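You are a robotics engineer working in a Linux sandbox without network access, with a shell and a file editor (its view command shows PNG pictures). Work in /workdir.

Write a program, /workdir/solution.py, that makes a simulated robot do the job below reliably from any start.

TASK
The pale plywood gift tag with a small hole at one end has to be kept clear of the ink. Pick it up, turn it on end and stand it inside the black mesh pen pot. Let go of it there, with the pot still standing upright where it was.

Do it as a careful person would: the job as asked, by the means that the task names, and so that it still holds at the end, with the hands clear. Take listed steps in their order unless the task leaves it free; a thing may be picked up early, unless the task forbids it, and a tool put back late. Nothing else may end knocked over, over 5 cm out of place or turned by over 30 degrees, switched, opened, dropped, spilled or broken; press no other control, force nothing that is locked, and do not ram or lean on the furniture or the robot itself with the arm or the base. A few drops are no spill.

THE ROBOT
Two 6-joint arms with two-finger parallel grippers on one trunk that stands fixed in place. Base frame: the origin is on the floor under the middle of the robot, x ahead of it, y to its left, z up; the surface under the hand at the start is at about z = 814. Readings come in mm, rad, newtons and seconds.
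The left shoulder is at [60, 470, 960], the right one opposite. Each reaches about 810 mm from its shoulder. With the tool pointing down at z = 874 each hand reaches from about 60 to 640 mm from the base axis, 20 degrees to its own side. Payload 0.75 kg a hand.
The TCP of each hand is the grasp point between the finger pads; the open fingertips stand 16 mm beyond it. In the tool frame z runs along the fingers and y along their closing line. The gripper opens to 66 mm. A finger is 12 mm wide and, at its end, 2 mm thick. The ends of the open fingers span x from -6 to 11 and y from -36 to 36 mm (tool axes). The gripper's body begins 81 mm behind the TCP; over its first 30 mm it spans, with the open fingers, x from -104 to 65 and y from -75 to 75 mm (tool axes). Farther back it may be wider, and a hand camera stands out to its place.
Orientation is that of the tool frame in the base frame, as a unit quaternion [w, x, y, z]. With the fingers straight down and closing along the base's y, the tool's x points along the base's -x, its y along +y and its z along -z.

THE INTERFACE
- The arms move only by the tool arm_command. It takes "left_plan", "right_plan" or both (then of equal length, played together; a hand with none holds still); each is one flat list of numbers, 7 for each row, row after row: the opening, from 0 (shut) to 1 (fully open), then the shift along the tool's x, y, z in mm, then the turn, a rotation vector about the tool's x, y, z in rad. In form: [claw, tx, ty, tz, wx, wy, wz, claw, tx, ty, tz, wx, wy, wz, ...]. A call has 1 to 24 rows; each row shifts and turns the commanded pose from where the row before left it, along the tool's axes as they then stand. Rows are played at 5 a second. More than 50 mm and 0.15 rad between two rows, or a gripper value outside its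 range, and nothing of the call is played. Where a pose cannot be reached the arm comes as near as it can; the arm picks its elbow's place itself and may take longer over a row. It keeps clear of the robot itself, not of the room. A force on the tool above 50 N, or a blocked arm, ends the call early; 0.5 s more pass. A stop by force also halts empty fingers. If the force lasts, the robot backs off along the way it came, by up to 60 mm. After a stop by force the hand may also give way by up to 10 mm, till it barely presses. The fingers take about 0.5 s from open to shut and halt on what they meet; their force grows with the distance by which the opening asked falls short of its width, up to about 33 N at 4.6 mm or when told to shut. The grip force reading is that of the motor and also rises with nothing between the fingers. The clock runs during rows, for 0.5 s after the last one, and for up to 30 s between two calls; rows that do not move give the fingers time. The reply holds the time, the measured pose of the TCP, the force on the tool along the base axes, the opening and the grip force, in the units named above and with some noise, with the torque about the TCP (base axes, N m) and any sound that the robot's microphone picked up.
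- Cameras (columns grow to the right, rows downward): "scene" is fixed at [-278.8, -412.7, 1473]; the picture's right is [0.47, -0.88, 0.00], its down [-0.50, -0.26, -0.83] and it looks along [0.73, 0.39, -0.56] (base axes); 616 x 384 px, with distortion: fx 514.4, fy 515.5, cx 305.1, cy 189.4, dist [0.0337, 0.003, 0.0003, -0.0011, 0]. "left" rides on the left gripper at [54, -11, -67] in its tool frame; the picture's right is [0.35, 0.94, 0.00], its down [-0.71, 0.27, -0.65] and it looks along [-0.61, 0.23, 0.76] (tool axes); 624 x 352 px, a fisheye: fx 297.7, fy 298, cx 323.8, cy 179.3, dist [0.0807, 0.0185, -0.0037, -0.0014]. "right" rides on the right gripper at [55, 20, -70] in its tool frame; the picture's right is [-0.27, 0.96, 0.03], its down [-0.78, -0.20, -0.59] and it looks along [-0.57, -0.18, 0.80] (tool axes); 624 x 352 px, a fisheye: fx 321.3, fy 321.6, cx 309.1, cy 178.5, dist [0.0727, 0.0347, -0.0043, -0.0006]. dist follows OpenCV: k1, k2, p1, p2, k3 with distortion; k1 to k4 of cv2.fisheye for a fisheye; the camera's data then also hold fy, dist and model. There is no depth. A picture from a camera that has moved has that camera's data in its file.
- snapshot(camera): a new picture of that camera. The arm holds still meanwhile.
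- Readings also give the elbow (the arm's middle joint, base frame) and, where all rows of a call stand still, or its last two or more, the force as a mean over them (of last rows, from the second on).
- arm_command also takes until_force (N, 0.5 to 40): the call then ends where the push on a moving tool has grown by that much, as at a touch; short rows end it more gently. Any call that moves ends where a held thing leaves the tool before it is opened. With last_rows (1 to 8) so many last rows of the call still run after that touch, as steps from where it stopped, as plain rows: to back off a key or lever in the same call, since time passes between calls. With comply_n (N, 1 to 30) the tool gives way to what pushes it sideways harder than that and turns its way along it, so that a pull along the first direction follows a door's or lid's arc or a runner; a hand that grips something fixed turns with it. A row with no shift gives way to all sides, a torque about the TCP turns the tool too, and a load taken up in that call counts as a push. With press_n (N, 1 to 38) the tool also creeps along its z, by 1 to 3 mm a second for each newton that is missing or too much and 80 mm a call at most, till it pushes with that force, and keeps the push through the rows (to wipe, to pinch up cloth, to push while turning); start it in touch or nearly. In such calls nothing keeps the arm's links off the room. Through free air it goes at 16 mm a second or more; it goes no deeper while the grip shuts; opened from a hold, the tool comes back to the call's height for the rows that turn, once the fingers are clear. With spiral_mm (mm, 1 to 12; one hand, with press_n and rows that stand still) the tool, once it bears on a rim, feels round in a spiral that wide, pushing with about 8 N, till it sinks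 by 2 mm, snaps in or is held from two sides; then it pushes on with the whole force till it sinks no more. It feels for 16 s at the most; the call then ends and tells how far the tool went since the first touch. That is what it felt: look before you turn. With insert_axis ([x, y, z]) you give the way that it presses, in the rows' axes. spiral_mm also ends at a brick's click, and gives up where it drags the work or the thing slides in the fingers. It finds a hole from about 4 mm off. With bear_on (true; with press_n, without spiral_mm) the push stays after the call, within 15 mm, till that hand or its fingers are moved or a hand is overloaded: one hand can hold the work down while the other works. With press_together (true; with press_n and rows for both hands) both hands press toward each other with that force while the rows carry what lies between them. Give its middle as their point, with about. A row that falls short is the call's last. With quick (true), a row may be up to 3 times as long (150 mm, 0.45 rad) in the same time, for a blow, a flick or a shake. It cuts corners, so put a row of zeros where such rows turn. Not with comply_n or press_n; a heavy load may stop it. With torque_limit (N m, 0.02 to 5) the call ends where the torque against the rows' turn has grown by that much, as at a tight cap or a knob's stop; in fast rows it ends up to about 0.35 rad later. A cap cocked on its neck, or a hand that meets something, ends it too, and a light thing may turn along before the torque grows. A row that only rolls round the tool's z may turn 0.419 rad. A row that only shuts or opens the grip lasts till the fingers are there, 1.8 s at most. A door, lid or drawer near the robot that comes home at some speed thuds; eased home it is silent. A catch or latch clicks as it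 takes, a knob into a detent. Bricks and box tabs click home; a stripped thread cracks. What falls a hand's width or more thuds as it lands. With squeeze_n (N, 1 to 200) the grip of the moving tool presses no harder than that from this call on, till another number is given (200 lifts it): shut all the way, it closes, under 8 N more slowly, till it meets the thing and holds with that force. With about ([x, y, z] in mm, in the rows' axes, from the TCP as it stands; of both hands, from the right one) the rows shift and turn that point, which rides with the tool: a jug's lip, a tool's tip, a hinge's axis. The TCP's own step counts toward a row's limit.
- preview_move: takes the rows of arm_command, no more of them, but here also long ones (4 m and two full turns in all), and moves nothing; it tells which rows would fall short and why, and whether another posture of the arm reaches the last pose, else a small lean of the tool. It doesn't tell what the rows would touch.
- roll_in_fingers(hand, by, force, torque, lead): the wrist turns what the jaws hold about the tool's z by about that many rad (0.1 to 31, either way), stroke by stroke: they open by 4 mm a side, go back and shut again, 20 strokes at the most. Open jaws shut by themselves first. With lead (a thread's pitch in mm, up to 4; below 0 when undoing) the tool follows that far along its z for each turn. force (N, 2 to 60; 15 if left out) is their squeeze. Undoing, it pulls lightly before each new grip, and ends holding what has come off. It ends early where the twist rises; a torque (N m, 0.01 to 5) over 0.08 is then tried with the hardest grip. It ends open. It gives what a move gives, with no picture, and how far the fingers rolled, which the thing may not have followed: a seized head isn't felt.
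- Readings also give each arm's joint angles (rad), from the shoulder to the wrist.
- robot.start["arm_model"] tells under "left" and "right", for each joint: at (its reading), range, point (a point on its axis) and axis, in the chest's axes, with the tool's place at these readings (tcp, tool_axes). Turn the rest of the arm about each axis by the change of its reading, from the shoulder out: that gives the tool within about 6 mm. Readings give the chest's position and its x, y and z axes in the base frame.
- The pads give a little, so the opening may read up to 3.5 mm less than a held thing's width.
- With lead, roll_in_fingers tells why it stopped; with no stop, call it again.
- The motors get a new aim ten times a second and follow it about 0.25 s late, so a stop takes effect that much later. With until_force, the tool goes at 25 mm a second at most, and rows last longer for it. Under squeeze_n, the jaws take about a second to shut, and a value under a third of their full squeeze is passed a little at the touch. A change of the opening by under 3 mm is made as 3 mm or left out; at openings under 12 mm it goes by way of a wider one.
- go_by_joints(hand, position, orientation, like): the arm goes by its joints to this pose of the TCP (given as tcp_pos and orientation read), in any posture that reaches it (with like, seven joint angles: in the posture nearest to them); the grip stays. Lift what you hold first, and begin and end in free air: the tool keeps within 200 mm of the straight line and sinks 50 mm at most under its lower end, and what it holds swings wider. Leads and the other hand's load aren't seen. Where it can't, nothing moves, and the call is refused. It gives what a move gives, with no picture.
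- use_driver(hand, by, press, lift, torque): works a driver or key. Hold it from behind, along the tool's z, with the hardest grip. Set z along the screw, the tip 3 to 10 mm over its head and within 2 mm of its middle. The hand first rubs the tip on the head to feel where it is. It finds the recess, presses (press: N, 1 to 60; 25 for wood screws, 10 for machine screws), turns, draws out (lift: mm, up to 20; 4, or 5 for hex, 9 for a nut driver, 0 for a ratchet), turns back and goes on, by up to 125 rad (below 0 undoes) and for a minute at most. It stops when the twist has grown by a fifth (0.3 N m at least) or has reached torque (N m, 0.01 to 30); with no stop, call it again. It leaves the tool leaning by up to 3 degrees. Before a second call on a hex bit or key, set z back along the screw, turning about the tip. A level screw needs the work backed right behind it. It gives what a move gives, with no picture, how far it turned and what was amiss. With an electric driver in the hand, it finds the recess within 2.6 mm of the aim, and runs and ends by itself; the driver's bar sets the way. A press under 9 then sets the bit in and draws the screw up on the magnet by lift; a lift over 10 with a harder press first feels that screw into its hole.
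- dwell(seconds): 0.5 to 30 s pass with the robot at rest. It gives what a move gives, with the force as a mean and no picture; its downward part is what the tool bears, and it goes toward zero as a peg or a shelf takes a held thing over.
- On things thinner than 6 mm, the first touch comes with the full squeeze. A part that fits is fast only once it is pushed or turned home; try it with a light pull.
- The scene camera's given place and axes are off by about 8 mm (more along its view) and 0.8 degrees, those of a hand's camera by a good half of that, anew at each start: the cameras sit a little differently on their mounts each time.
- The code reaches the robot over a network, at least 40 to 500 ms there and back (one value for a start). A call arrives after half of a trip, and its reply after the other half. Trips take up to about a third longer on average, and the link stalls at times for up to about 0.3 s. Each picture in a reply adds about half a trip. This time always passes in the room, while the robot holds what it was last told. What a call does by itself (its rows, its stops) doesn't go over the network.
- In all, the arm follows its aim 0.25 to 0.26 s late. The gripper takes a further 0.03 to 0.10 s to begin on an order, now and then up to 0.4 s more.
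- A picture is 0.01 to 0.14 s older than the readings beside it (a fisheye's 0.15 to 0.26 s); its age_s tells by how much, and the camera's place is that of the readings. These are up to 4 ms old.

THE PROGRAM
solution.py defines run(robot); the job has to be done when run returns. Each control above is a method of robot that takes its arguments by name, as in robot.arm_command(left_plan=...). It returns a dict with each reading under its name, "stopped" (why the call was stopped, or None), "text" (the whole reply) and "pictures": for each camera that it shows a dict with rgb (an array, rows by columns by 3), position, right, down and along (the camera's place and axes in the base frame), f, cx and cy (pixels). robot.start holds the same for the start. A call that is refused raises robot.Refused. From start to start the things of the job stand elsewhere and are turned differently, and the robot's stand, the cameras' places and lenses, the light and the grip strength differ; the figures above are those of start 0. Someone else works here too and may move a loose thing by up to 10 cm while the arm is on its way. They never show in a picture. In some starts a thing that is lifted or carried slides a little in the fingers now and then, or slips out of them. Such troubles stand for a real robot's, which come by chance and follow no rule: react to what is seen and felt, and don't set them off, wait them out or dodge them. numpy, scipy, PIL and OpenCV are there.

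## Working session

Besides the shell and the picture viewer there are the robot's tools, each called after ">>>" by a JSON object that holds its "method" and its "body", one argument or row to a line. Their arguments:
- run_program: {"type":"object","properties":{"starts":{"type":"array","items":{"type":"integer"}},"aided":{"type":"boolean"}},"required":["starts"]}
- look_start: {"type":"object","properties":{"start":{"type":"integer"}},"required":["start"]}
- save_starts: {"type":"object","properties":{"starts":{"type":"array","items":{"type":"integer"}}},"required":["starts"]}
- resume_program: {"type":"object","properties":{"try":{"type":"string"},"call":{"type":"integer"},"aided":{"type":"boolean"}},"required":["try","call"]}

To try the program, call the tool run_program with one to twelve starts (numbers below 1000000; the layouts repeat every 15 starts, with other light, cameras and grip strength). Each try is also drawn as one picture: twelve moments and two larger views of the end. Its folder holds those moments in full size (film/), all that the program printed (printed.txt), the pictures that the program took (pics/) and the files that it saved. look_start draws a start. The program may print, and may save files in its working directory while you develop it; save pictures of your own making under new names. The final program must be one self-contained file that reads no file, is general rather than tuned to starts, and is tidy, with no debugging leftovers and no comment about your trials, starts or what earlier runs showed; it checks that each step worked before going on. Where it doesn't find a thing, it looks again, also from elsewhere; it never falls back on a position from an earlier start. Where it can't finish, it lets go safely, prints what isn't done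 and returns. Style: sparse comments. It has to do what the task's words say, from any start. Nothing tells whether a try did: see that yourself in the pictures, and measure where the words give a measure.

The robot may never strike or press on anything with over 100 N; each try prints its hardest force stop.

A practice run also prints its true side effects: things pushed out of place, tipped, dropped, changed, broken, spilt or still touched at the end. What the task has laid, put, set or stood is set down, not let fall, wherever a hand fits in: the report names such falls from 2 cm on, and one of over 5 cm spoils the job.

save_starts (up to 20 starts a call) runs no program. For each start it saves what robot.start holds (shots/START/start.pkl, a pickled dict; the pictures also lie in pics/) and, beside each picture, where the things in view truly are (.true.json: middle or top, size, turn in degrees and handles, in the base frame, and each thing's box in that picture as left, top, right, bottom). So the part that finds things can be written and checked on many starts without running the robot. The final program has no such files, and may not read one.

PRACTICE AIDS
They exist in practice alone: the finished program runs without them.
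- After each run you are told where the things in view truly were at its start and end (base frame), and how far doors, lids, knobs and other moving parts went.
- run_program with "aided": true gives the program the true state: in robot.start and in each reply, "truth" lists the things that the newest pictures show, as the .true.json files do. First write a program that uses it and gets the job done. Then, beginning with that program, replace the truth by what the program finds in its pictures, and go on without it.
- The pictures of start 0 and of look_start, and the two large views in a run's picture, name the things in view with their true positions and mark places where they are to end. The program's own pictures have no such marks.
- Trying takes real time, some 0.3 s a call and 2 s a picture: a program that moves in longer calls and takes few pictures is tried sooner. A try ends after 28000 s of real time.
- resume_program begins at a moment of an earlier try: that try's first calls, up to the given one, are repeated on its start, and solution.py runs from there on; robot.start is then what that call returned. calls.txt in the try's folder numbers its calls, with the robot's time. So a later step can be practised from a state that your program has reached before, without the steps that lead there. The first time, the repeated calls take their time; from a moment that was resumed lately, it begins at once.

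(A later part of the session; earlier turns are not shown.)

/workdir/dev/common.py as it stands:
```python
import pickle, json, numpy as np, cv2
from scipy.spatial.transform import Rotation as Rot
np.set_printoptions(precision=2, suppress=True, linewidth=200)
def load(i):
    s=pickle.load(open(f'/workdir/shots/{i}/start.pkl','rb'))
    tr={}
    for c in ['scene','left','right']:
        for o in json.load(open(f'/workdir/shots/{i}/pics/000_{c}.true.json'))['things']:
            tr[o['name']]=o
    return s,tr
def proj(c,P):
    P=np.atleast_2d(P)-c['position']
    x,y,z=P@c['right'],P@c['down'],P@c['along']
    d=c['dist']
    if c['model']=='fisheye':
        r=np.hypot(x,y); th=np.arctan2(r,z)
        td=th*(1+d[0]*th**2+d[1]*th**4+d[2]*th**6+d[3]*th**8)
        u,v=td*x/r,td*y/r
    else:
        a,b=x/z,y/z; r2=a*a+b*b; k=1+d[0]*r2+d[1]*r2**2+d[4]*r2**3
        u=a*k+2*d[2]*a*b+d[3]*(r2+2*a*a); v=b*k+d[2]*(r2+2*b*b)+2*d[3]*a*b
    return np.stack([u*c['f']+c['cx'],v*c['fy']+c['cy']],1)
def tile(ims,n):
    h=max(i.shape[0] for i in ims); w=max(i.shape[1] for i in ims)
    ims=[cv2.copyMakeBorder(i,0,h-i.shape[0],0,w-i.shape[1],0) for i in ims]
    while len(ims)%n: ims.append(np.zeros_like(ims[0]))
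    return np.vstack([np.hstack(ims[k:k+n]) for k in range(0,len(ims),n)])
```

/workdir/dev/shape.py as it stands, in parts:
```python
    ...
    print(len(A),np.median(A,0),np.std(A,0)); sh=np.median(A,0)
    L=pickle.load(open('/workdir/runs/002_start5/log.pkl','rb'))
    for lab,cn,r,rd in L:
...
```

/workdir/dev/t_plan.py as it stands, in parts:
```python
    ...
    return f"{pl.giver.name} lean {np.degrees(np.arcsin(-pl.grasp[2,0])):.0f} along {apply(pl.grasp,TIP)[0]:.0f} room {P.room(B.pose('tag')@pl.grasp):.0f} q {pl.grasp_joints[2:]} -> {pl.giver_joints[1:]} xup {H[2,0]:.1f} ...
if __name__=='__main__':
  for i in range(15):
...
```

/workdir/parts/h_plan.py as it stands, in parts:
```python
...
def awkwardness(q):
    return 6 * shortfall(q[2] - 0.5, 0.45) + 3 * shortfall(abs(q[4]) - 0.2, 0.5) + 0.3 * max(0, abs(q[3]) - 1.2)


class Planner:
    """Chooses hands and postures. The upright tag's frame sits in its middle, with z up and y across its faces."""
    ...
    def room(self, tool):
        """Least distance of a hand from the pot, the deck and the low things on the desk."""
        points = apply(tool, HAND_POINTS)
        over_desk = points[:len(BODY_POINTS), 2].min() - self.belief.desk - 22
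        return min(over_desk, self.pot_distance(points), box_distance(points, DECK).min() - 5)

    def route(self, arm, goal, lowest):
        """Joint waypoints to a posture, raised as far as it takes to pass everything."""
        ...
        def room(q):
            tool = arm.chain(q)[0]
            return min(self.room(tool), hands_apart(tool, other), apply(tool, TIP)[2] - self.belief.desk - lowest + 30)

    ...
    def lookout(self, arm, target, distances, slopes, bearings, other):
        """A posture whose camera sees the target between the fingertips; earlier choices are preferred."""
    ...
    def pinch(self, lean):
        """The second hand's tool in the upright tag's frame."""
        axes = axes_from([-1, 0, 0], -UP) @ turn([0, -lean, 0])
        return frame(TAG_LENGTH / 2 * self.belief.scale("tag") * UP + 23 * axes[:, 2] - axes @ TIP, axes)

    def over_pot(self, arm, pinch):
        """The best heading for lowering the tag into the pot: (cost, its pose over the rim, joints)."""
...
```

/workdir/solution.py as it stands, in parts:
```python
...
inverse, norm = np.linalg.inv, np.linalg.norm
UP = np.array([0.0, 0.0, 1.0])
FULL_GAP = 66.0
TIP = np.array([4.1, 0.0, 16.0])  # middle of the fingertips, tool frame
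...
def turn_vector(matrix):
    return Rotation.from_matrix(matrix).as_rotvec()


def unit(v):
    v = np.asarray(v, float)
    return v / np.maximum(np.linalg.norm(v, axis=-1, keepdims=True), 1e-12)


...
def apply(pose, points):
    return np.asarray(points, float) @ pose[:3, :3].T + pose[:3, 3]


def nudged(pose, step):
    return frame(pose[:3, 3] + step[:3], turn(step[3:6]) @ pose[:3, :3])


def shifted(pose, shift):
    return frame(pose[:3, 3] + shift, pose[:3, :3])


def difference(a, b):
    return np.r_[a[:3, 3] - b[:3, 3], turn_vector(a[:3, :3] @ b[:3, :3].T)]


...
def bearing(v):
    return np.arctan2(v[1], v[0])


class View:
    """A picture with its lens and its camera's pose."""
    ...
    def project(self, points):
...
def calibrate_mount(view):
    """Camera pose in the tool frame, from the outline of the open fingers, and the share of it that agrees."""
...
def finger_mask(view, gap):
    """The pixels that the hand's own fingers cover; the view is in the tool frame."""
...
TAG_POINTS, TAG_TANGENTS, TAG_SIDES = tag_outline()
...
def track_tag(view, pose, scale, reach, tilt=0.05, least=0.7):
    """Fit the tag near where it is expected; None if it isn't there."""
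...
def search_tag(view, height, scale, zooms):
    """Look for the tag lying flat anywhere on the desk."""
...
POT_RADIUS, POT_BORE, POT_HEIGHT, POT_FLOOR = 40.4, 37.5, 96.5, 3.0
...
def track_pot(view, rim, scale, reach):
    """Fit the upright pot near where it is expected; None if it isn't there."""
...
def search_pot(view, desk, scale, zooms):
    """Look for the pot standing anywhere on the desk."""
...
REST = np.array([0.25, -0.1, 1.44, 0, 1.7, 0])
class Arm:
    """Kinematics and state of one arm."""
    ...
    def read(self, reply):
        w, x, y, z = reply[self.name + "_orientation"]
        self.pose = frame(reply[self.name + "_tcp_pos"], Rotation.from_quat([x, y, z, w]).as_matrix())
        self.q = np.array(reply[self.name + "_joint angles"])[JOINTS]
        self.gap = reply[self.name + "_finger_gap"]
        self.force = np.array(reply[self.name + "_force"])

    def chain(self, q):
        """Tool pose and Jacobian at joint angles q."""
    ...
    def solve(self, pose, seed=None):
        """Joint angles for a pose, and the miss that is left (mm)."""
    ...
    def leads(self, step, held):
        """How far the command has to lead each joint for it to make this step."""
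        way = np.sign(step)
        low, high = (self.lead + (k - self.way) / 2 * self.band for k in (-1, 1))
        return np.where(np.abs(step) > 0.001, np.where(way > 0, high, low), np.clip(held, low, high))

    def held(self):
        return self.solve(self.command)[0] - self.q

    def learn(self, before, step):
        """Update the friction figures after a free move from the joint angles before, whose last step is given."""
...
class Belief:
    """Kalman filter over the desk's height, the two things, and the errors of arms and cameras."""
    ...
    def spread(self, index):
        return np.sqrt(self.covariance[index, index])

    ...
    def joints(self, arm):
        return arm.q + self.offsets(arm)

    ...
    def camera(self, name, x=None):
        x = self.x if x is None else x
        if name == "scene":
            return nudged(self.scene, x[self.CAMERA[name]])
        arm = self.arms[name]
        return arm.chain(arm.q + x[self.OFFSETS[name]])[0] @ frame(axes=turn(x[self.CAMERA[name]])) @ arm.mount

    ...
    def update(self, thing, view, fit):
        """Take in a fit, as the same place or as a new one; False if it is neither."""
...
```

```bash
cd /workdir/parts && sed -i 's/6 \* shortfall(q\[2\] - 0.5, 0.45)/4 * shortfall(q[2] - 0.5, 0.35)/' h_plan.py && cat > i_rig.py <<'EOF'
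class Setback(Exception):
    """A step didn't work; the job can be taken up again."""


class Rig:
    """Moves the arms and takes pictures, in the frame of the belief."""

    def __init__(self, robot):
        self.robot = robot
        self.arms = {name: Arm(name, robot.start) for name in ("left", "right")}
        self.belief = Belief(self.arms, View(robot.start["pictures"]["scene"]).pose)
        self.planner = Planner(self.belief)
        for name, arm in self.arms.items():
            self.check_mount(arm, robot.start["pictures"][name])

    def check_mount(self, arm, picture):
        view = View(picture)
        view.pose = inverse(arm.pose) @ view.pose
        mount, quality = calibrate_mount(view)
        if quality > arm.mount_quality or arm.mount is None:
            arm.mount, arm.mount_quality = (mount if quality > 0.4 else view.pose), quality

    def view(self, name, picture=None, calibrate=False):
        picture = picture or self.robot.snapshot(camera=name)["pictures"][name]
        view, arm = View(picture, name=name), self.arms.get(name)
        if arm:
            if calibrate and arm.mount_quality < 0.97:
                self.check_mount(arm, picture)
            view.pose = arm.mount
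            view.hidden = finger_mask(view, arm.gap)
        view.pose = self.belief.camera(name)
        return view

    def absorb(self, arm, reply):
        for each in self.arms.values():
            each.read(reply)
        if reply["stopped"]:
            arm.command = arm.pose
            raise Setback(reply["stopped"])

    def play(self, arm, poses, openings=None, **options):
        """Send commanded poses as rows, and give the arm a moment to come to rest."""
        openings = list([arm.opening] * len(poses) if openings is None else openings)
        rows = []
        for pose, opening in zip(poses + poses[-1:] * 2, openings + openings[-1:] * 2):
            step = inverse(arm.command) @ pose
            rows.append([opening, *step[:3, 3], *turn_vector(step[:3, :3])])
            arm.command, arm.opening = pose, opening
        for first in range(0, len(rows), 24):
            plan = {arm.name + "_plan": np.ravel(rows[first:first + 24]).tolist()}
            self.absorb(arm, self.robot.arm_command(**plan, **options))

    def move(self, arm, goal, pace=12.0, touching=False):
        """A straight move at pace mm a row."""
        start, before, offsets = self.belief.tool(arm), arm.q, self.belief.offsets(arm)
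        way = difference(goal, start)
        count = int(max(norm(way[:3]) / pace, norm(way[3:]) / 0.06)) + 1
        q, lead, poses = before, arm.held(), []
        for k in range(1, count + 1):
            ahead, miss = arm.solve(nudged(start, way * k / count), q + offsets)
            if miss > 3 or np.abs(ahead - offsets - q).max() > 0.6:
                raise Setback("a pose is out of reach")
            step = (ahead - offsets - q) * count
            lead = arm.leads(step, lead)
            if k == 1:
                poses.append(arm.chain(q + lead)[0])
            q = ahead - offsets
            poses.append(arm.chain(q + lead)[0])
        self.play(arm, poses)
        if not touching:
            arm.learn(before, step)

    def settle(self, arm, goal, within=1.0, pace=12.0):
        for _ in range(6):
            self.move(arm, goal, pace)
            miss = difference(goal, self.belief.tool(arm))
            if norm(miss[:2]) < within and abs(miss[2]) < 1.5 * within and norm(miss[3:]) < 0.007 * within:
                break

    def grip(self, arm, gap, rows=4, **options):
        openings = np.linspace(min(arm.gap, FULL_GAP), gap, rows + 1)[1:] / FULL_GAP
        self.play(arm, [arm.command] * rows, np.clip(openings, 0, 1), **options)

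    def travel(self, arm, goal, lowest=70):
        """Go to a posture by the joints."""
        if np.abs(goal - self.belief.joints(arm)).max() < 0.05:
            return
        for stop in self.planner.route(arm, goal, lowest):
            before, q = arm.q, stop - self.belief.offsets(arm)
            aim = q + arm.leads(q - before, arm.lead)
            arm.command = arm.chain(aim)[0]
            x, y, z, w = Rotation.from_matrix(arm.command[:3, :3]).as_quat()
            reply = self.robot.go_by_joints(
                hand=arm.name, position=arm.command[:3, 3].tolist(), orientation=[w, x, y, z], like=np.insert(aim, 2, 0).tolist())
            self.absorb(arm, reply)
            arm.learn(before, q - before)


EOF
cat > j_job.py <<'EOF'
class Job(Rig):
    def spot(self, thing, view, search=True):
        """Find a thing on the desk in a view; returns its pose as that view has it, or None."""
        belief, fit = self.belief, None
        pose, scale = belief.pose(thing), belief.scale(thing)
        for searching in (False, True) if search else (False,):
            if searching:
                rough = belief.spread(belief.DESK) > 8
                zooms = np.geomspace(0.75, 1.33, 11) if rough else np.array([0.9, 0.95, 1, 1.05, 1.1])
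                if thing == "tag":
                    fit = search_tag(view, pose[2, 3], scale, zooms)
                else:
                    fit = search_pot(view, belief.desk, scale, zooms)
            elif thing in belief.known:
                fit = track_tag(view, pose, scale, 20) if thing == "tag" else track_pot(view, pose[:3, 3], scale, 20)
            if fit:
                seen = inverse(view.pose) @ fit.pose
                if belief.update(thing, view, fit):
                    seen[:3, 3] *= belief.scale(thing) / scale
                    return view.pose @ seen
        return None

    def look_at(self, arm, target, distances=(330, 290, 370), slopes=(0.9, 0.75, 1.05, 0.6), swing=0.0):
        bearings = bearing(target - arm.shoulder) + swing + np.array([0, 0.35, -0.35, 0.7, -0.7])
        q = self.planner.lookout(arm, target, distances, slopes, bearings, self.belief.tool(self.planner.other(arm)))
        if q is not None:
            self.travel(arm, q)
        return self.view(arm.name, calibrate=True)

    def survey(self):
        view = self.view("scene", self.robot.start["pictures"]["scene"])
        for thing in ("tag", "pot"):
            self.spot(thing, view)
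        for arm in self.arms.values():
            self.travel(arm, REST)
        for thing, other in (("tag", "pot"), ("pot", "tag")):
            for arm in self.arms.values():
                view = self.look_at(arm, np.r_[self.belief.pose(thing)[:2, 3], self.belief.desk + 30])
                self.spot(thing, view)
                self.spot(other, view, search=False)

    def pick(self, plan):
        arm, belief = plan.giver, self.belief
        self.travel(plan.taker, REST)
        goal = belief.pose("tag") @ plan.grasp
        forward = unit(goal[:3, 0] * [1, 1, 0])
        high = shifted(goal, 70 * UP + 15 * forward)
        self.travel(arm, arm.solve(high, plan.grasp_joints)[0])
        for height in (70, 30, 10):
            self.settle(arm, shifted(goal, height * UP + (height - 10) / 4 * forward), within=height / 14)
            tag = self.spot("tag", self.view(arm.name), search=False)
            if tag is None:
                raise Setback("the tag isn't where it was")
            goal = tag @ plan.grasp
        self.settle(arm, shifted(goal, 7 * UP), within=0.7)
        self.move(arm, shifted(goal, -5 * UP), pace=3, touching=True)
        self.spot("tag", self.view(arm.name), search=False)
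        self.grip(arm, 0, rows=10)
        self.spot("tag", self.view(arm.name), search=False)
        self.move(arm, shifted(belief.tool(arm), 70 * UP), pace=8)
        self.held_tag(self.view(arm.name), belief.tool(arm) @ inverse(plan.grasp))

    def held_tag(self, view, expected):
        return track_tag(view, expected, self.belief.scale("tag"), 20, tilt=0.2)

    def hand_over(self, plan):
        giver, taker, belief = plan.giver, plan.taker, self.belief
        self.travel(giver, plan.giver_joints)
        expected = belief.tool(giver) @ inverse(plan.grasp)
        fit = self.held_tag(self.view(giver.name), expected)
        tag = fit.pose if fit else expected
        goal = tag @ plan.upright @ plan.pinch
        high = shifted(goal, 70 * UP)
        self.travel(taker, taker.solve(high, REST)[0])
        self.view(taker.name)
        self.settle(taker, shifted(goal, 35 * UP), within=2)
        self.view(taker.name)
        self.settle(taker, goal)
        self.view(taker.name)
        self.held_tag(self.view(giver.name), tag)
        self.view("scene")
        self.grip(taker, 0, rows=8)
        self.held_tag(self.view(giver.name), tag)
        self.grip(giver, FULL_GAP)
        tool = belief.tool(giver)
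        self.move(giver, shifted(tool, 45 * tag[:3, 2]), pace=8)
        self.held_tag(self.view(giver.name), tag)
        self.view(taker.name)

    def insert(self, plan):
        eye, arm, belief = plan.giver, plan.taker, self.belief
        _, above, q = self.planner.over_pot(arm, plan.pinch)
        self.travel(eye, REST)
        tool = belief.tool(arm)
        self.move(arm, shifted(tool, max(0, (above @ plan.pinch)[2, 3] - tool[2, 3]) * UP))
        self.settle(arm, above @ plan.pinch)
        rim = belief.pose("pot")[:3, 3]
        normal = above[:3, 1] * np.sign(above[:3, 1] @ (rim - eye.shoulder))
        swing = bearing(normal) - bearing(rim - eye.shoulder)
        view = self.look_at(eye, rim + 30 * UP, (300, 340, 380), (0.65, 0.8, 0.5), swing)
        self.spot("pot", view)
        self.held_tag(view, above @ inverse(plan.upright))
        self.view(arm.name)
        self.view("scene")


def run(robot):
    job = Job(robot)
    job.survey()
    plan = job.planner.plan()
    job.pick(plan)
    job.hand_over(plan)
    job.insert(plan)
EOF
cat > z_debug.py <<'EOF'


# ---- debug add-on ----
import pickle as _pk, traceback as _tb, sys as _sys
np.set_printoptions(precision=1, suppress=True, linewidth=200)
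_LOG=[]; _S={}
_D=np.array([1,1,1,57.3,57.3,57.3])
def _who():
    f=_sys._getframe(2); n=[]
    while f:
        if f.f_code.co_name in Job.__dict__: n.append(f.f_code.co_name)
        f=f.f_back
    return '/'.join(n[::-1][-2:])
def _true(k):
    for t in _S.get('truth') or []:
        if k in t['name'] and ('gift' in t['name'] or 'pen pot' in t['name']): return t
class _Spy:
    def __init__(s,r): s.r=r; s.start=r.start; s.Refused=r.Refused; _S['truth']=r.start.get('truth'); _S['n']=0
    def __getattr__(s,k):
        def f(**kw):
            try: o=getattr(s.r,k)(**kw)
            except s.r.Refused as e: print('  REFUSED',k,_who(),e); raise
            _S['n']+=1
            if k=='snapshot': _S['truth']=o.get('truth')
            else: _S['r']=o
            if o.get('stopped'): print('  STOP',_S['n'],_who(),o['stopped'])
            for l in o['text'].split('\n'):
                if not l.startswith(('left','right','chest','t:','taken','stopped')): print('  TEXT',_S['n'],_who(),l)
            return o
        return f
def _wrap(cls,name,after):
    old=getattr(cls,name)
    def new(self,*a,**k):
        o=old(self,*a,**k); after(self,o,*a,**k); return o
    setattr(cls,name,new)
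def _view(j,v,name,*a,**k):
    _LOG.append((_who(),name,{'pictures':{name:{'rgb':v.rgb}},'truth':_S.get('truth')},dict(v.__dict__),j.belief.x.copy(),{h:(j.belief.tool(a),a.gap) for h,a in j.arms.items()},{}))
def _err(j,thing,pose):
    t=_true(thing)
    if t is None: return ''
    c=apply(pose,[0,0,-2 if thing=='tag' else -POT_HEIGHT/2*j.belief.scale('pot')]); return f"err {c-t['centre']} tilt {t.get('tilt')} yaw {t.get('yaw')}"
def _spot(j,p,thing,v,*a,**k):
    s=f'[{len(_LOG)-1}] c{_S["n"]} spot {thing} {v.name} '
    if p is None: print(s+'none'); return
    s+=f'{p[:3,3]} sc {j.belief.scale(thing):.3f} {_err(j,thing,p)}'
    if v.name!='scene' and thing=='tag':
        a=j.arms[v.name]; T=inverse(p)@j.belief.tool(a)
        if T[2,3]<120: s+=f' tips {apply(T,TIP+[0,a.gap/2,0])} {apply(T,TIP-[0,a.gap/2,0])}'
    print(s)
def _held(j,f,v,exp,*a,**k):
    _LOG[-1][-1]['expected']=exp
    p=getattr(f,'pose',f)
    print(f'[{len(_LOG)-1}] c{_S["n"]} held {v.name}','none exp'+_err(j,'tag',exp) if f is None else f'd {difference(p,exp)*_D} {_err(j,"tag",p)}')
def _mv(j,o,a,goal,*x,**k):
    print(f'   move c{_S["n"]} {a.name} {_who()} miss {difference(j.belief.tool(a),goal)*_D} F {a.force} gap {a.gap} held {(a.held()*573).round()}')
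def _tv(j,o,a,goal,*x,**k):
    print(f'   travel c{_S["n"]} t{_S.get("r",{}).get("t")} {a.name} {_who()} miss {(j.belief.joints(a)-goal)*57.3} gap {a.gap} held {(a.held()*573).round()}')
def _gr(j,o,a,gap,*x,**k): print(f'grip c{_S["n"]} {a.name} to {gap:.1f}: {a.gap} force {_S["r"][a.name+"_grasp_force"]}')
def _pl(P,pl,*a,**k):
    if pl is None: print('no plan'); return
    B=P.belief; H=pl.giver.chain(pl.giver_joints)[0]; held=H@inverse(pl.grasp)@pl.upright
    print(f"PLAN {pl.giver.name} lean {np.degrees(np.arcsin(-pl.grasp[2,0])):.0f} along {apply(pl.grasp,TIP)[0]:.0f} room {P.room(B.pose('tag')@pl.grasp):.0f} end {pl.upright[0,2]:.0f} xup {H[2,0]:.1f} at {(held[:3,3]-B.pose('tag')[:3,3]).round()} pinch {np.degrees(np.arcsin(pl.pinch[0,2])):.0f} offs {B.x[:12]*57.3}")
_wrap(Rig,'view',_view); _wrap(Job,'spot',_spot); _wrap(Job,'held_tag',_held); _wrap(Rig,'move',_mv); _wrap(Rig,'travel',_tv); _wrap(Rig,'grip',_gr); _wrap(Planner,'plan',_pl)
_run=run
def run(robot):
    try: _run(_Spy(robot))
    except Exception: print(_tb.format_exc()[-900:])
    finally:
        _pk.dump(_LOG,open('log.pkl','wb'))
        print('\n'*2100)
EOF
cat > ../build.sh <<'EOF'
#!/bin/bash
cd /workdir/parts; if [ "$1" = final ]; then cat [a-k]_*.py > ../solution.py; else cat [a-k]_*.py z_debug.py > ../solution.py; fi; python3 -m py_compile ../solution.py
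EOF
chmod +x ../build.sh; ../build.sh
```

```text
(no output)
```

>>> {"method": "run_program", "body": {
  "starts": [5],
  "aided": true
}}

```text
start 5: the program ran to its end; ended at 43 s after 32 calls; force stops 0; side effects: tag is still touched; picture: runs/008_start5/film.png
truly, at the start (base frame, mm): plywood gift tag middle [428.0, 41.0, 726.0], turned 156.0 degrees; pen pot middle [434.0, -177.0, 771.0], turned -48.0 degrees; long acrylic block middle [546.0, -297.0, 736.0], turned -59.0 degrees; poppy field cling stamp middle [546.0, -297.0, 726.0], turned 121.0 degrees; stamp cleaner spray trigger middle [464.0, -574.0, 896.0], turned to -0.0 degrees (shut 0.0, open 20.0); wooden heart stamp middle [509.0, 198.0, 735.0], turned -59.0 degrees; stamp scrub pad middle [587.0, -473.0, 732.0], turned -63.0 degrees
truly, at the end (base frame, mm): plywood gift tag middle [431.0, 37.0, 798.0], turned 156.0 degrees; pen pot middle [434.0, -177.0, 771.0], turned -48.0 degrees; wooden heart stamp middle [509.0, 198.0, 735.0], turned -59.0 degrees; grid paper middle [707.0, 74.0, 728.0], its own corners [[592.0, 290.0, 728.0], [556.0, -119.0, 728.0], [821.0, -142.0, 728.0], [857.0, 267.0, 728.0]], 100% lying open; white card strip middle [722.0, 70.0, 729.0], its own corners [[702.0, 139.0, 730.0], [688.0, 7.0, 730.0], [742.0, 1.0, 730.0], [756.0, 134.0, 730.0]], 100% lying open; stamp cleaner spray trigger middle [464.0, -574.0, 896.0], turned to -0.0 degrees (shut 0.0, open 20.0); folded white card base middle [726.0, 95.0, 728.0], its own corners [[683.0, 166.0, 729.0], [671.0, 34.0, 729.0], [671.0, 34.0, 728.0], [683.0, 166.0, 728.0]], 52% lying open; black cutting mat middle [765.0, 65.0, 726.0], turned -95.0 degrees; black ink pad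 middle [764.0, -70.0, 736.0], turned -73.0 degrees; long acrylic block middle [546.0, -297.0, 736.0], turned -59.0 degrees; poppy field cling stamp middle [546.0, -297.0, 726.0], turned 121.0 degrees; wheat ear cling stamp middle [718.0, 276.0, 731.0], turned 6.0 degrees; stamp cleaner spray middle [486.0, -593.0, 831.0], turned -41.0 degrees; poppy stamp case lid middle [782.0, 260.0, 741.0], turned to -0.0 degrees (shut 0.0, open 184.0); poppy stamp case middle [782.0, 263.0, 734.0], turned -84.0 degrees
truly, parts that move: stamp cleaner spray trigger turns from 0 (shut) to 20 (open) degrees: -0 at the start, -0 to -0 on the way, -0 at the end; poppy stamp case lid turns from 0 (shut) to 184 (open) degrees: -0 at the start, -0 to -0 on the way, -0 at the end
ntation=[w, x, y, z], like=np.insert(aim, 2, 0).tolist())
  File "solution.py", line 986, in f
    try: o=getattr(s.r,k)(**kw)
           ~~~~~~~~~~~~~~^^^^^^
           ~~~~~~~~~~~~^^
Refused: it found no way there; nothing moved
```

```bash
cd /workdir; grep -v '^$' runs/008_start5/printed.txt | head -48 | cut -c1-200; wc -l solution.py
```

```text
[0] c0 spot tag scene [433.4  39.  733.2] sc 0.959 err [ 5.4 -2.   5.2] tilt 0 yaw 156.0
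[0] c0 spot pot scene [ 436.3 -187.4  814.6] sc 0.975 err [  1.8 -10.8  -3.4] tilt 0 yaw -48.0
   travel c1 t3.6 left survey miss [ 0.1  0.9  0.1 -0.   0.1  0.3] gap 65.9 held [ -2. -19.   1.  -0.  -2.  -4.]
   travel c2 t5.0 right survey miss [ 0.3  0.8  0.6 -0.1  0.   0.3] gap 65.9 held [ -4. -18.  -8.   1.   1.  -4.]
   travel c3 t6.5 left survey/look_at miss [-0.3  0.2 -0.2  0.1  0.5 -0.4] gap 65.9 held [ 4. -1.  3.  0. -7.  0.]
[1] c4 spot tag left [430.6  40.6 724.7] sc 0.967 err [ 2.6 -0.4 -3.3] tilt 0 yaw 156.0
[1] c4 spot pot left [ 438.3 -181.6  814.9] sc 0.969 err [ 4.3 -5.2 -2.9] tilt 0 yaw -48.0
   travel c5 t8.7 right survey/look_at miss [-0.4  0.4 -0.6  0.3  0.5 -0.3] gap 65.9 held [ 2. -2.  2.  1. -6. -1.]
[2] c6 spot tag right [430.9  43.1 725.1] sc 0.965 err [ 2.9  2.1 -2.9] tilt 0 yaw 156.0
[2] c6 spot pot right [ 438.  -177.5  814.6] sc 0.965 err [ 3.6 -0.2 -3. ] tilt 0 yaw -48.0
   travel c8 t12.0 left survey/look_at miss [ 0.2 -0.2  0.4 -0.4 -0.5  0. ] gap 65.9 held [-2. -2. -9.  6.  3. -3.]
[3] c9 spot pot left [ 438.3 -176.2  815.8] sc 0.963 err [ 4.4 -0.  -1.7] tilt 0 yaw -48.0
[3] c9 spot tag left none
   travel c10 t14.1 right survey/look_at miss [ 0.1 -0.6  0.2 -0.  -0.6 -0.1] gap 65.9 held [ -2. -15.   1.   1.  -1.  -0.]
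[4] c11 spot pot right [ 437.3 -182.4  812.1] sc 0.975 err [ 3.  -5.3 -5.9] tilt 0 yaw -48.0
[4] c11 spot tag right [430.4  36.1 723.5] sc 0.977 err [ 2.4 -4.8 -4.5] tilt 0 yaw 156.0
PLAN left lean 6 along 0 room 42 end -1 xup -1.0 at [ 15. -61. 155.] pinch 20 offs [-0.   0.2  0.5 -1.8 -0.   1.6 -0.4 -0.2 -0.1 -0.4 -0.4 -0. ]
   travel c12 t16.8 right pick miss [ 0.1  0.4  0.6 -0.1 -0.1 -0. ] gap 65.9 held [-3. -1. -9. -0.  3.  2.]
   travel c13 t19.0 left pick miss [-0.1  0.3 -0.9  0.5  0.7 -0.3] gap 65.9 held [ 1. -5.  3. -2. -6.  3.]
   move c14 left pick miss [-1.5  1.9 -6.4  0.3  0.1 -0. ] F [ 13.  -14.6  -5.5] gap 65.9 held [  1. -27.  -4.  -0.   1.   2.]
[5] c15 spot tag left [427.6  43.4 727.1] sc 0.968 err [-0.4  2.4 -0.9] tilt 0 yaw 156.0 tips [ 13.1 -29.1  57.3] [13.3 36.8 56.8]
   move c16 left pick miss [-0.   0.8  3.5 -0.3  0.3  0.4] F [-9.9  9.9  5.2] gap 65.9 held [ -0.  -0. -10.  -2.  -1.  -1.]
   move c17 left pick miss [ 2.4  0.2 -0.2  0.1 -0.2  0.1] F [-8.4 10.8  4.3] gap 65.9 held [ 2. -4. -4. -2. -4. -1.]
   move c18 left pick miss [-1.1  0.8 -4.4  0.3 -0.  -0.4] F [ 13.2 -14.5  -7. ] gap 65.9 held [  1. -29.  -1.   0.  -0.   1.]
   move c19 left pick miss [-1.2  0.9 -0.4  0.1  0.3  0.3] F [ 4.5 -6.1 -8. ] gap 65.9 held [ -1. -28.  -6.  -1.   1.   1.]
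[6] c20 spot tag left [427.1  42.6 729.2] sc 0.965 err [-0.9  1.6  1.2] tilt 0 yaw 156.0 tips [  6.8 -33.2  24.1] [ 6.4 32.7 24.1]
   move c21 left pick miss [-1.5  1.2  0.4  0.2  0.1  0.1] F [-12.4  14.5   6. ] gap 65.9 held [ -2.  -1. -12.  -1.  -0.  -2.]
   move c22 left pick miss [ 0.2  0.   0.1  0.  -0.1  0. ] F [-13.2  14.    5.7] gap 65.9 held [ -2.  -1. -12.   1.  -0.  -3.]
[7] c23 spot tag left [427.   42.2 729. ] sc 0.964 err [-1.   1.2  1. ] tilt 0 yaw 156.0 tips [ -0.  -33.2   6.8] [-0.1 32.7  6.6]
   move c24 left pick miss [-0.   0.4 -1.1  0.2  0.   0. ] F [-12.5  13.9   6.2] gap 65.9 held [ -2.  -2. -10.   2.  -1.  -4.]
   move c25 left pick miss [ 0.2  0.1  0.   0.1 -0.   0. ] F [ 2.5 -2.2 -9. ] gap 65.9 held [ -2. -30.  -4.   4.  -3.  -5.]
   move c26 left pick miss [-1.  -0.9  5.4 -0.2  0.3  0.1] F [-17.5  16.7  13.2] gap 65.9 held [ -2.   4. -11.  -1.  -8.  -4.]
[8] c27 spot tag left [426.1  42.1 728.7] sc 0.964 err [-1.9  1.1  0.7] tilt 0 yaw 156.0 tips [ -0.  -32.1  -2.7] [-0.3 33.8 -2.2]
grip c28 left to 0.0: 56.0 force 22.1
[9] c29 spot tag left [430.   41.6 727.3] sc 0.965 err [-1.   2.6 -1.7] tilt 0 yaw 156.0 tips [ -1.1 -27.8  -2.6] [-1.  28.2 -2.3]
   move c30 left pick miss [ 0.7 -2.7  2.6 -0.7 -0.2 -0.3] F [ 0.3 -1.1 -9.3] gap 56.0 held [  0. -28. -10.   0.   3.  -1.]
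[10] c31 held left none experr [0.7 1.2 0.8] tilt 1 yaw 156.0
  REFUSED go_by_joints hand_over it found no way there; nothing moved
y: _run(_Spy(robot))
         ~~~~^^^^^^^^^^^^^
  File "solution.py", line 964, in run
    job.hand_over(plan)
    ~~~~~~~~~~~~~^^^^^^
  File "solution.py", line 920, in hand_over
    self.travel(giver, plan.giver_joints)
    ~~~~~~~~~~~^^^^^^^^^^^^^^^^^^^^^^^^^^
  File "solution.py", line 999, in new
    o=old(self,*a,**k); after(self,o,*a,**k); return o
1035 solution.py
```

```bash
cd /workdir/dev; cat > sheet.py <<'EOF'
from common import *
import sys,glob; sys.path.insert(0,'/workdir')
import solution as S
def getlog(k):
    a=k.split(':'); d=glob.glob(f'/workdir/runs/{int(a[0]):03d}_start'+(a[1] if len(a)>1 else '*'))[0]
    return pickle.load(open(d+'/log.pkl','rb'))
def getview(e):
    v=S.View.__new__(S.View); v.__dict__.update(e[3]); return v
if __name__=='__main__':
    K=float(sys.argv[1]); out=[]
    for k,sel in zip(sys.argv[2::2],sys.argv[3::2]):
        L=getlog(k)
        for i in ([int(x) for x in sel.split(',')] if sel!='all' else range(len(L))):
            e=L[i]; v=getview(e)
            im=cv2.resize(v.rgb[:,:,::-1],None,fx=K,fy=K,interpolation=cv2.INTER_AREA if K<1 else cv2.INTER_CUBIC)
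            if 'expected' in e[-1]:
                for u in (v.project(S.apply(e[-1]['expected'],S.TAG_POINTS[::2]*e[4][32]))+.5)*K: cv2.circle(im,(int(u[0]),int(u[1])),1,(0,255,0),-1)
            cv2.putText(im,f'{k} [{i}] {e[0]} {e[1]}',(5,im.shape[0]-6),0,0.5,(0,0,255),1); out.append(im)
    cv2.imwrite('/workdir/pics/sheet.png',tile(out,min(len(out),max(1,int(3.01/K)))))
EOF
python3 sheet.py 0.75 8 1,4,9,10; cd ../parts; python3 - <<'EOF'
s=open('i_rig.py').read()
a=s.index('        for stop in self.planner.route')
s=s[:a]+'''        before, offsets, poses = arm.q, self.belief.offsets(arm), []
        q, aim = before, before + arm.held()
        for stop in self.planner.route(arm, goal, lowest):
            step, q = stop - offsets - q, stop - offsets
            last, aim = aim, q + arm.leads(step, arm.lead)
            moves = [arm.chain(at)[1] @ (aim - last) for at in np.linspace(last, aim, 5)]
            count = int(max(max(norm(m[:3]) / 35, norm(m[3:]) / 0.12) for m in moves) + np.abs(step).max() * 2) + 1
            poses += [arm.chain(at)[0] for at in np.linspace(last, aim, count + 1)[1:]]
        self.play(arm, poses)
        arm.learn(before, step)


'''
open('i_rig.py','w').write(s)
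EOF
../build.sh
```

```text
(no output)
```

View /workdir/pics/sheet.png

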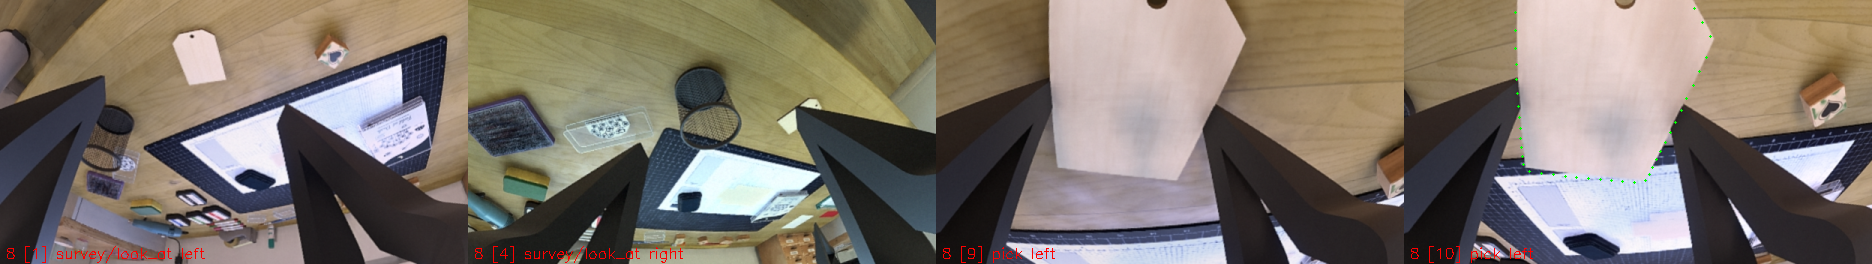

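>>> {"method": "run_program", "body": {
  "starts": [5],
  "aided": true
}}

```text
start 5: the program ran to its end; ended at 115 s after 65 calls; force stops 0; side effects: tag is still touched; picture: runs/009_start5/film.png
truly, at the start (base frame, mm): plywood gift tag middle [428.0, 41.0, 726.0], turned 156.0 degrees; pen pot middle [434.0, -177.0, 771.0], turned -48.0 degrees; long acrylic block middle [546.0, -297.0, 736.0], turned -59.0 degrees; poppy field cling stamp middle [546.0, -297.0, 726.0], turned 121.0 degrees; stamp cleaner spray trigger middle [464.0, -574.0, 896.0], turned to -0.0 degrees (shut 0.0, open 20.0); wooden heart stamp middle [509.0, 198.0, 735.0], turned -59.0 degrees; stamp scrub pad middle [587.0, -473.0, 732.0], turned -63.0 degrees
truly, at the end (base frame, mm): plywood gift tag middle [432.0, -178.0, 889.0], turned -43.0 degrees; pen pot middle [434.0, -177.0, 771.0], turned -48.0 degrees; long acrylic block middle [546.0, -297.0, 736.0], turned -59.0 degrees; poppy field cling stamp middle [546.0, -297.0, 726.0], turned 121.0 degrees; stamp scrub pad middle [587.0, -473.0, 732.0], turned -63.0 degrees; black ink pad middle [764.0, -70.0, 736.0], turned -73.0 degrees; black ink pad lid middle [768.0, -283.0, 731.0], turned -101.0 degrees; stamp cleaner spray trigger middle [464.0, -574.0, 896.0], turned to -0.0 degrees (shut 0.0, open 20.0); grid paper middle [707.0, 74.0, 728.0], its own corners [[592.0, 290.0, 728.0], [556.0, -119.0, 728.0], [821.0, -142.0, 728.0], [857.0, 267.0, 728.0]], 100% lying open; wooden heart stamp middle [509.0, 198.0, 735.0], turned -59.0 degrees; white card strip middle [722.0, 70.0, 729.0], its own corners [[702.0, 139.0, 730.0], [688.0, 7.0, 730.0], [742.0, 1.0, 730.0], [756.0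, 134.0, 730.0]], 100% lying open; folded white card base middle [726.0, 95.0, 728.0], its own corners [[683.0, 166.0, 729.0], [671.0, 34.0, 729.0], [671.0, 34.0, 728.0], [683.0, 166.0, 728.0]], 52% lying open; stamp cleaner spray middle [486.0, -593.0, 831.0], turned -41.0 degrees
truly, parts that move: stamp cleaner spray trigger turns from 0 (shut) to 20 (open) degrees: -0 at the start, -0 to -0 on the way, -0 at the end; poppy stamp case lid turns from 0 (shut) to 184 (open) degrees: -0 at the start, -0 to -0 on the way, -0 at the end
-2.]
   move c60 right insert miss [ 0.5 -0.1  0.2 -0.  -0.1 -0. ] F [-14.6  -8.9  -2.6] gap 2.9 held [-4.  7. -6. -0.  3. -5.]
   travel c62 t113.3 left insert/look_at miss [ 1.1  1.8 -1.1 -1.4  0.2  0.6] gap 65.9 held [ 1.  2. -1.  0. -2.  3.]
[20] c63 spot pot left [ 434.6 -171.6  818.8] sc 0.957 err [0.6 5.3 1.7] tilt 0 yaw -48.0
[20] c63 held left none experr [4.3 4.8 2.7] tilt 90 yaw -43.0
```

```bash
cd /workdir; ls; ls parts dev runs; wc -l parts/*; cat build.sh; cat parts/a_base.py parts/b_view.py
```

```text
__pycache__
build.sh
dev
parts
pics
runs
shots
solution.py
start0
dev:
an2.py
carve.py
common.py
fing.py
hole.py
potshape.py
shape.py
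sheet.py
t_find.py
t_mount.py
t_plan.py
v1.py
v2.py

parts:
a_base.py
b_view.py
c_fingers.py
d_tag.py
e_pot.py
f_arm.py
g_belief.py
h_plan.py
i_rig.py
j_job.py
x_exp2.py
z_debug.py

runs:
002_start5
007_start1
007_start10
007_start5
008_start5
009_start5
   71 parts/a_base.py
  117 parts/b_view.py
   40 parts/c_fingers.py
   98 parts/d_tag.py
   59 parts/e_pot.py
  102 parts/f_arm.py
   83 parts/g_belief.py
  184 parts/h_plan.py
   99 parts/i_rig.py
  113 parts/j_job.py
   46 parts/x_exp2.py
   70 parts/z_debug.py
 1082 total
#!/bin/bash
cd /workdir/parts; if [ "$1" = final ]; then cat [a-k]_*.py > ../solution.py; else cat [a-k]_*.py z_debug.py > ../solution.py; fi; python3 -m py_compile ../solution.py
"""Stand the plywood gift tag on end in the mesh pen pot.

One hand lifts the tag by its long edges and turns it upright. The other takes it by
its faces from above, lowers it to the pot's floor and lets go.
"""
from collections import namedtuple
from itertools import product

import cv2
import numpy as np
from scipy.ndimage import map_coordinates
from scipy.optimize import least_squares
from scipy.spatial.transform import Rotation

inverse, norm = np.linalg.inv, np.linalg.norm

UP = np.array([0.0, 0.0, 1.0])
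FULL_GAP = 66.0
TIP = np.array([4.1, 0.0, 16.0])  # middle of the fingertips, tool frame
DESK = np.array([[170.0, -480.0], [800.0, 520.0]])  # corners of the area that is searched


def turn(vector):
    return Rotation.from_rotvec(vector).as_matrix()


def turn_vector(matrix):
    return Rotation.from_matrix(matrix).as_rotvec()


def unit(v):
    v = np.asarray(v, float)
    return v / np.maximum(np.linalg.norm(v, axis=-1, keepdims=True), 1e-12)


def frame(position=(0, 0, 0), axes=np.eye(3)):
    pose = np.eye(4)
    pose[:3, :3], pose[:3, 3] = axes, position
    return pose


def axes_from(x, z):
    z = unit(z)
    y = unit(np.cross(z, x))
    return np.stack([np.cross(y, z), y, z], 1)


def apply(pose, points):
    return np.asarray(points, float) @ pose[:3, :3].T + pose[:3, 3]


def nudged(pose, step):
    return frame(pose[:3, 3] + step[:3], turn(step[3:6]) @ pose[:3, :3])


def shifted(pose, shift):
    return frame(pose[:3, 3] + shift, pose[:3, :3])


def difference(a, b):
    return np.r_[a[:3, 3] - b[:3, 3], turn_vector(a[:3, :3] @ b[:3, :3].T)]


def heading(angle):
    return np.array([np.cos(angle), np.sin(angle), 0.0])


def bearing(v):
    return np.arctan2(v[1], v[0])


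class View:
    """A picture with its lens and its camera's pose."""

    def __init__(self, picture, pose=None, name="scene"):
        self.name = name
        self.rgb = np.asarray(picture["rgb"])
        self.hidden = np.zeros(self.rgb.shape[:2], np.uint8)
        self.focal = np.array([picture["f"], picture.get("fy", picture["f"])])
        self.centre = np.array([picture["cx"], picture["cy"]])
        self.dist = np.r_[picture.get("dist", []), np.zeros(5)]
        self.fisheye = picture.get("model") == "fisheye"
        if pose is None:
            pose = frame(picture["position"], axes_from(picture["right"], picture["along"]))
        self.pose = pose

    def project(self, points):
        local = (np.asarray(points, float) - self.pose[:3, 3]) @ self.pose[:3, :3]
        flat, depth, k = local[..., :2], local[..., 2:], self.dist
        if self.fisheye:
            r = np.maximum(norm(flat, axis=-1, keepdims=True), 1e-9)
            t = np.minimum(np.arctan2(r, depth), 1.6)
            flat = flat / r * t * (1 + k[0] * t**2 + k[1] * t**4 + k[2] * t**6 + k[3] * t**8)
        else:
            flat = flat / np.maximum(depth, 1.0)
            r2 = np.minimum((flat**2).sum(-1, keepdims=True), 2.0)
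            skew = k[[3, 2]]
            flat = flat * (1 + k[0] * r2 + k[1] * r2**2 + k[4] * r2**3 + 2 * (flat @ skew)[..., None]) + r2 * skew
        return flat * self.focal + self.centre

    def shows(self, pixels):
        size = np.array(self.rgb.shape[1::-1])
        return ((pixels > 3) & (pixels < size - 4)).all(-1) & (lookup(self.hidden, pixels) == 0)

    def edge_normals(self, points, tangents):
        """Pixels of outline points, and the picture's normals to the outline there."""
        pixels = self.project(points)
        along = unit(self.project(points + 0.1 * tangents) - pixels)
        return pixels, along[..., ::-1] * [1, -1]


def smooth(image, sigma=0.7):
    return cv2.GaussianBlur(image.astype(np.float32), (0, 0), sigma)


def sample(image, pixels):
    return map_coordinates(image, [pixels[..., 1], pixels[..., 0]], order=1, mode="nearest")


def lookup(image, pixels):
    columns = np.clip(np.rint(pixels[..., 0]), 0, image.shape[1] - 1).astype(np.intp)
    rows = np.clip(np.rint(pixels[..., 1]), 0, image.shape[0] - 1).astype(np.intp)
    return image[rows, columns]


def grid(*spans):
    return np.stack(np.meshgrid(*spans, indexing="ij"), -1).reshape(-1, len(spans))


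def span(half, step):
    return np.linspace(-half, half, 2 * int(round(half / step)) + 1)


def find_steps(image, pixels, normals, reach):
    """Place and size of the strongest rise in brightness along each normal."""
    offsets = span(reach + 1, 0.25)
    line = pixels[:, None] + offsets[:, None] * normals[:, None]
    along = (normals[:, ::-1] * [1, -1])[:, None]
    profile = np.mean([sample(image, line + k * along) for k in (-1.5, 0, 1.5)], 0)
    rise, offsets = profile[:, 8:] - profile[:, :-8], offsets[4:-4]
    near = np.abs(offsets - offsets[rise.argmax(1)][:, None]) <= 1.5
    weight = (np.maximum(rise - 0.6 * rise.max(1)[:, None], 0) + 1e-9) * near
    return pixels + (weight @ offsets / weight.sum(1))[:, None] * normals, rise.max(1)


Fit = namedtuple("Fit", "pose covariance agrees visible")


def fit_outline(view, image, pose, points, tangents, slack, least_rise, pixels=None, tolerance=0.8):
    """Move a pose till its outline lies on edges whose outer side is the brighter one."""
    step = np.zeros(6)
    for reach in (5, 3, 2.5):
        now = nudged(pose, step)
        expected, normals = view.edge_normals(apply(now, points), tangents @ now[:3, :3].T)
        found, rise = find_steps(image, expected if pixels is None else pixels, normals, reach)
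        pixels = None
        visible = view.shows(found)
        used = visible & (rise > least_rise)

        def misfit(x):
            gaps = ((view.project(apply(nudged(pose, x), points)) - found) * normals).sum(1)
            return np.r_[gaps * used / 0.4, x / slack]

        solved = least_squares(misfit, step, x_scale="jac", loss="cauchy" if reach < 5 else "soft_l1", max_nfev=30)
        step = solved.x
    agrees = used & (np.abs(solved.fun[:-6]) * 0.4 < tolerance)
    covariance = inverse(solved.jac.T @ solved.jac + np.diag(0.1 / np.square(slack)))
    return Fit(nudged(pose, step), covariance, agrees, visible)


def slide_outline(view, image, pose, points, tangents, reach, turns=(0,)):
    """Shift, zoom and turn an outline in the picture to where it meets the most edges."""
    pixels, normals = view.edge_normals(apply(pose, points), tangents @ pose[:3, :3].T)
    seen = view.shows(pixels)
    middle = pixels[seen].mean(0) if seen.any() else pixels.mean(0)
    shifts = grid(*[span(reach, 2)] * 2)[:, None]
    best, best_score = pixels, -np.inf
    for zoom, angle in grid(1 + span(min(reach, 32) / 400, 0.04), turns):
        spin = turn(angle * UP)[:2, :2]
        placed = middle + zoom * (pixels - middle) @ spin.T
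        tried, out = placed[::2] + shifts, 2 * normals[::2] @ spin.T
        rise = np.clip(lookup(image, tried + out) - lookup(image, tried - out), -10, 20)
        score = np.where(view.shows(tried), rise, 3).mean(1)
        if score.max() > best_score:
            best, best_score = placed + shifts[score.argmax()], score.max()
    return best
```

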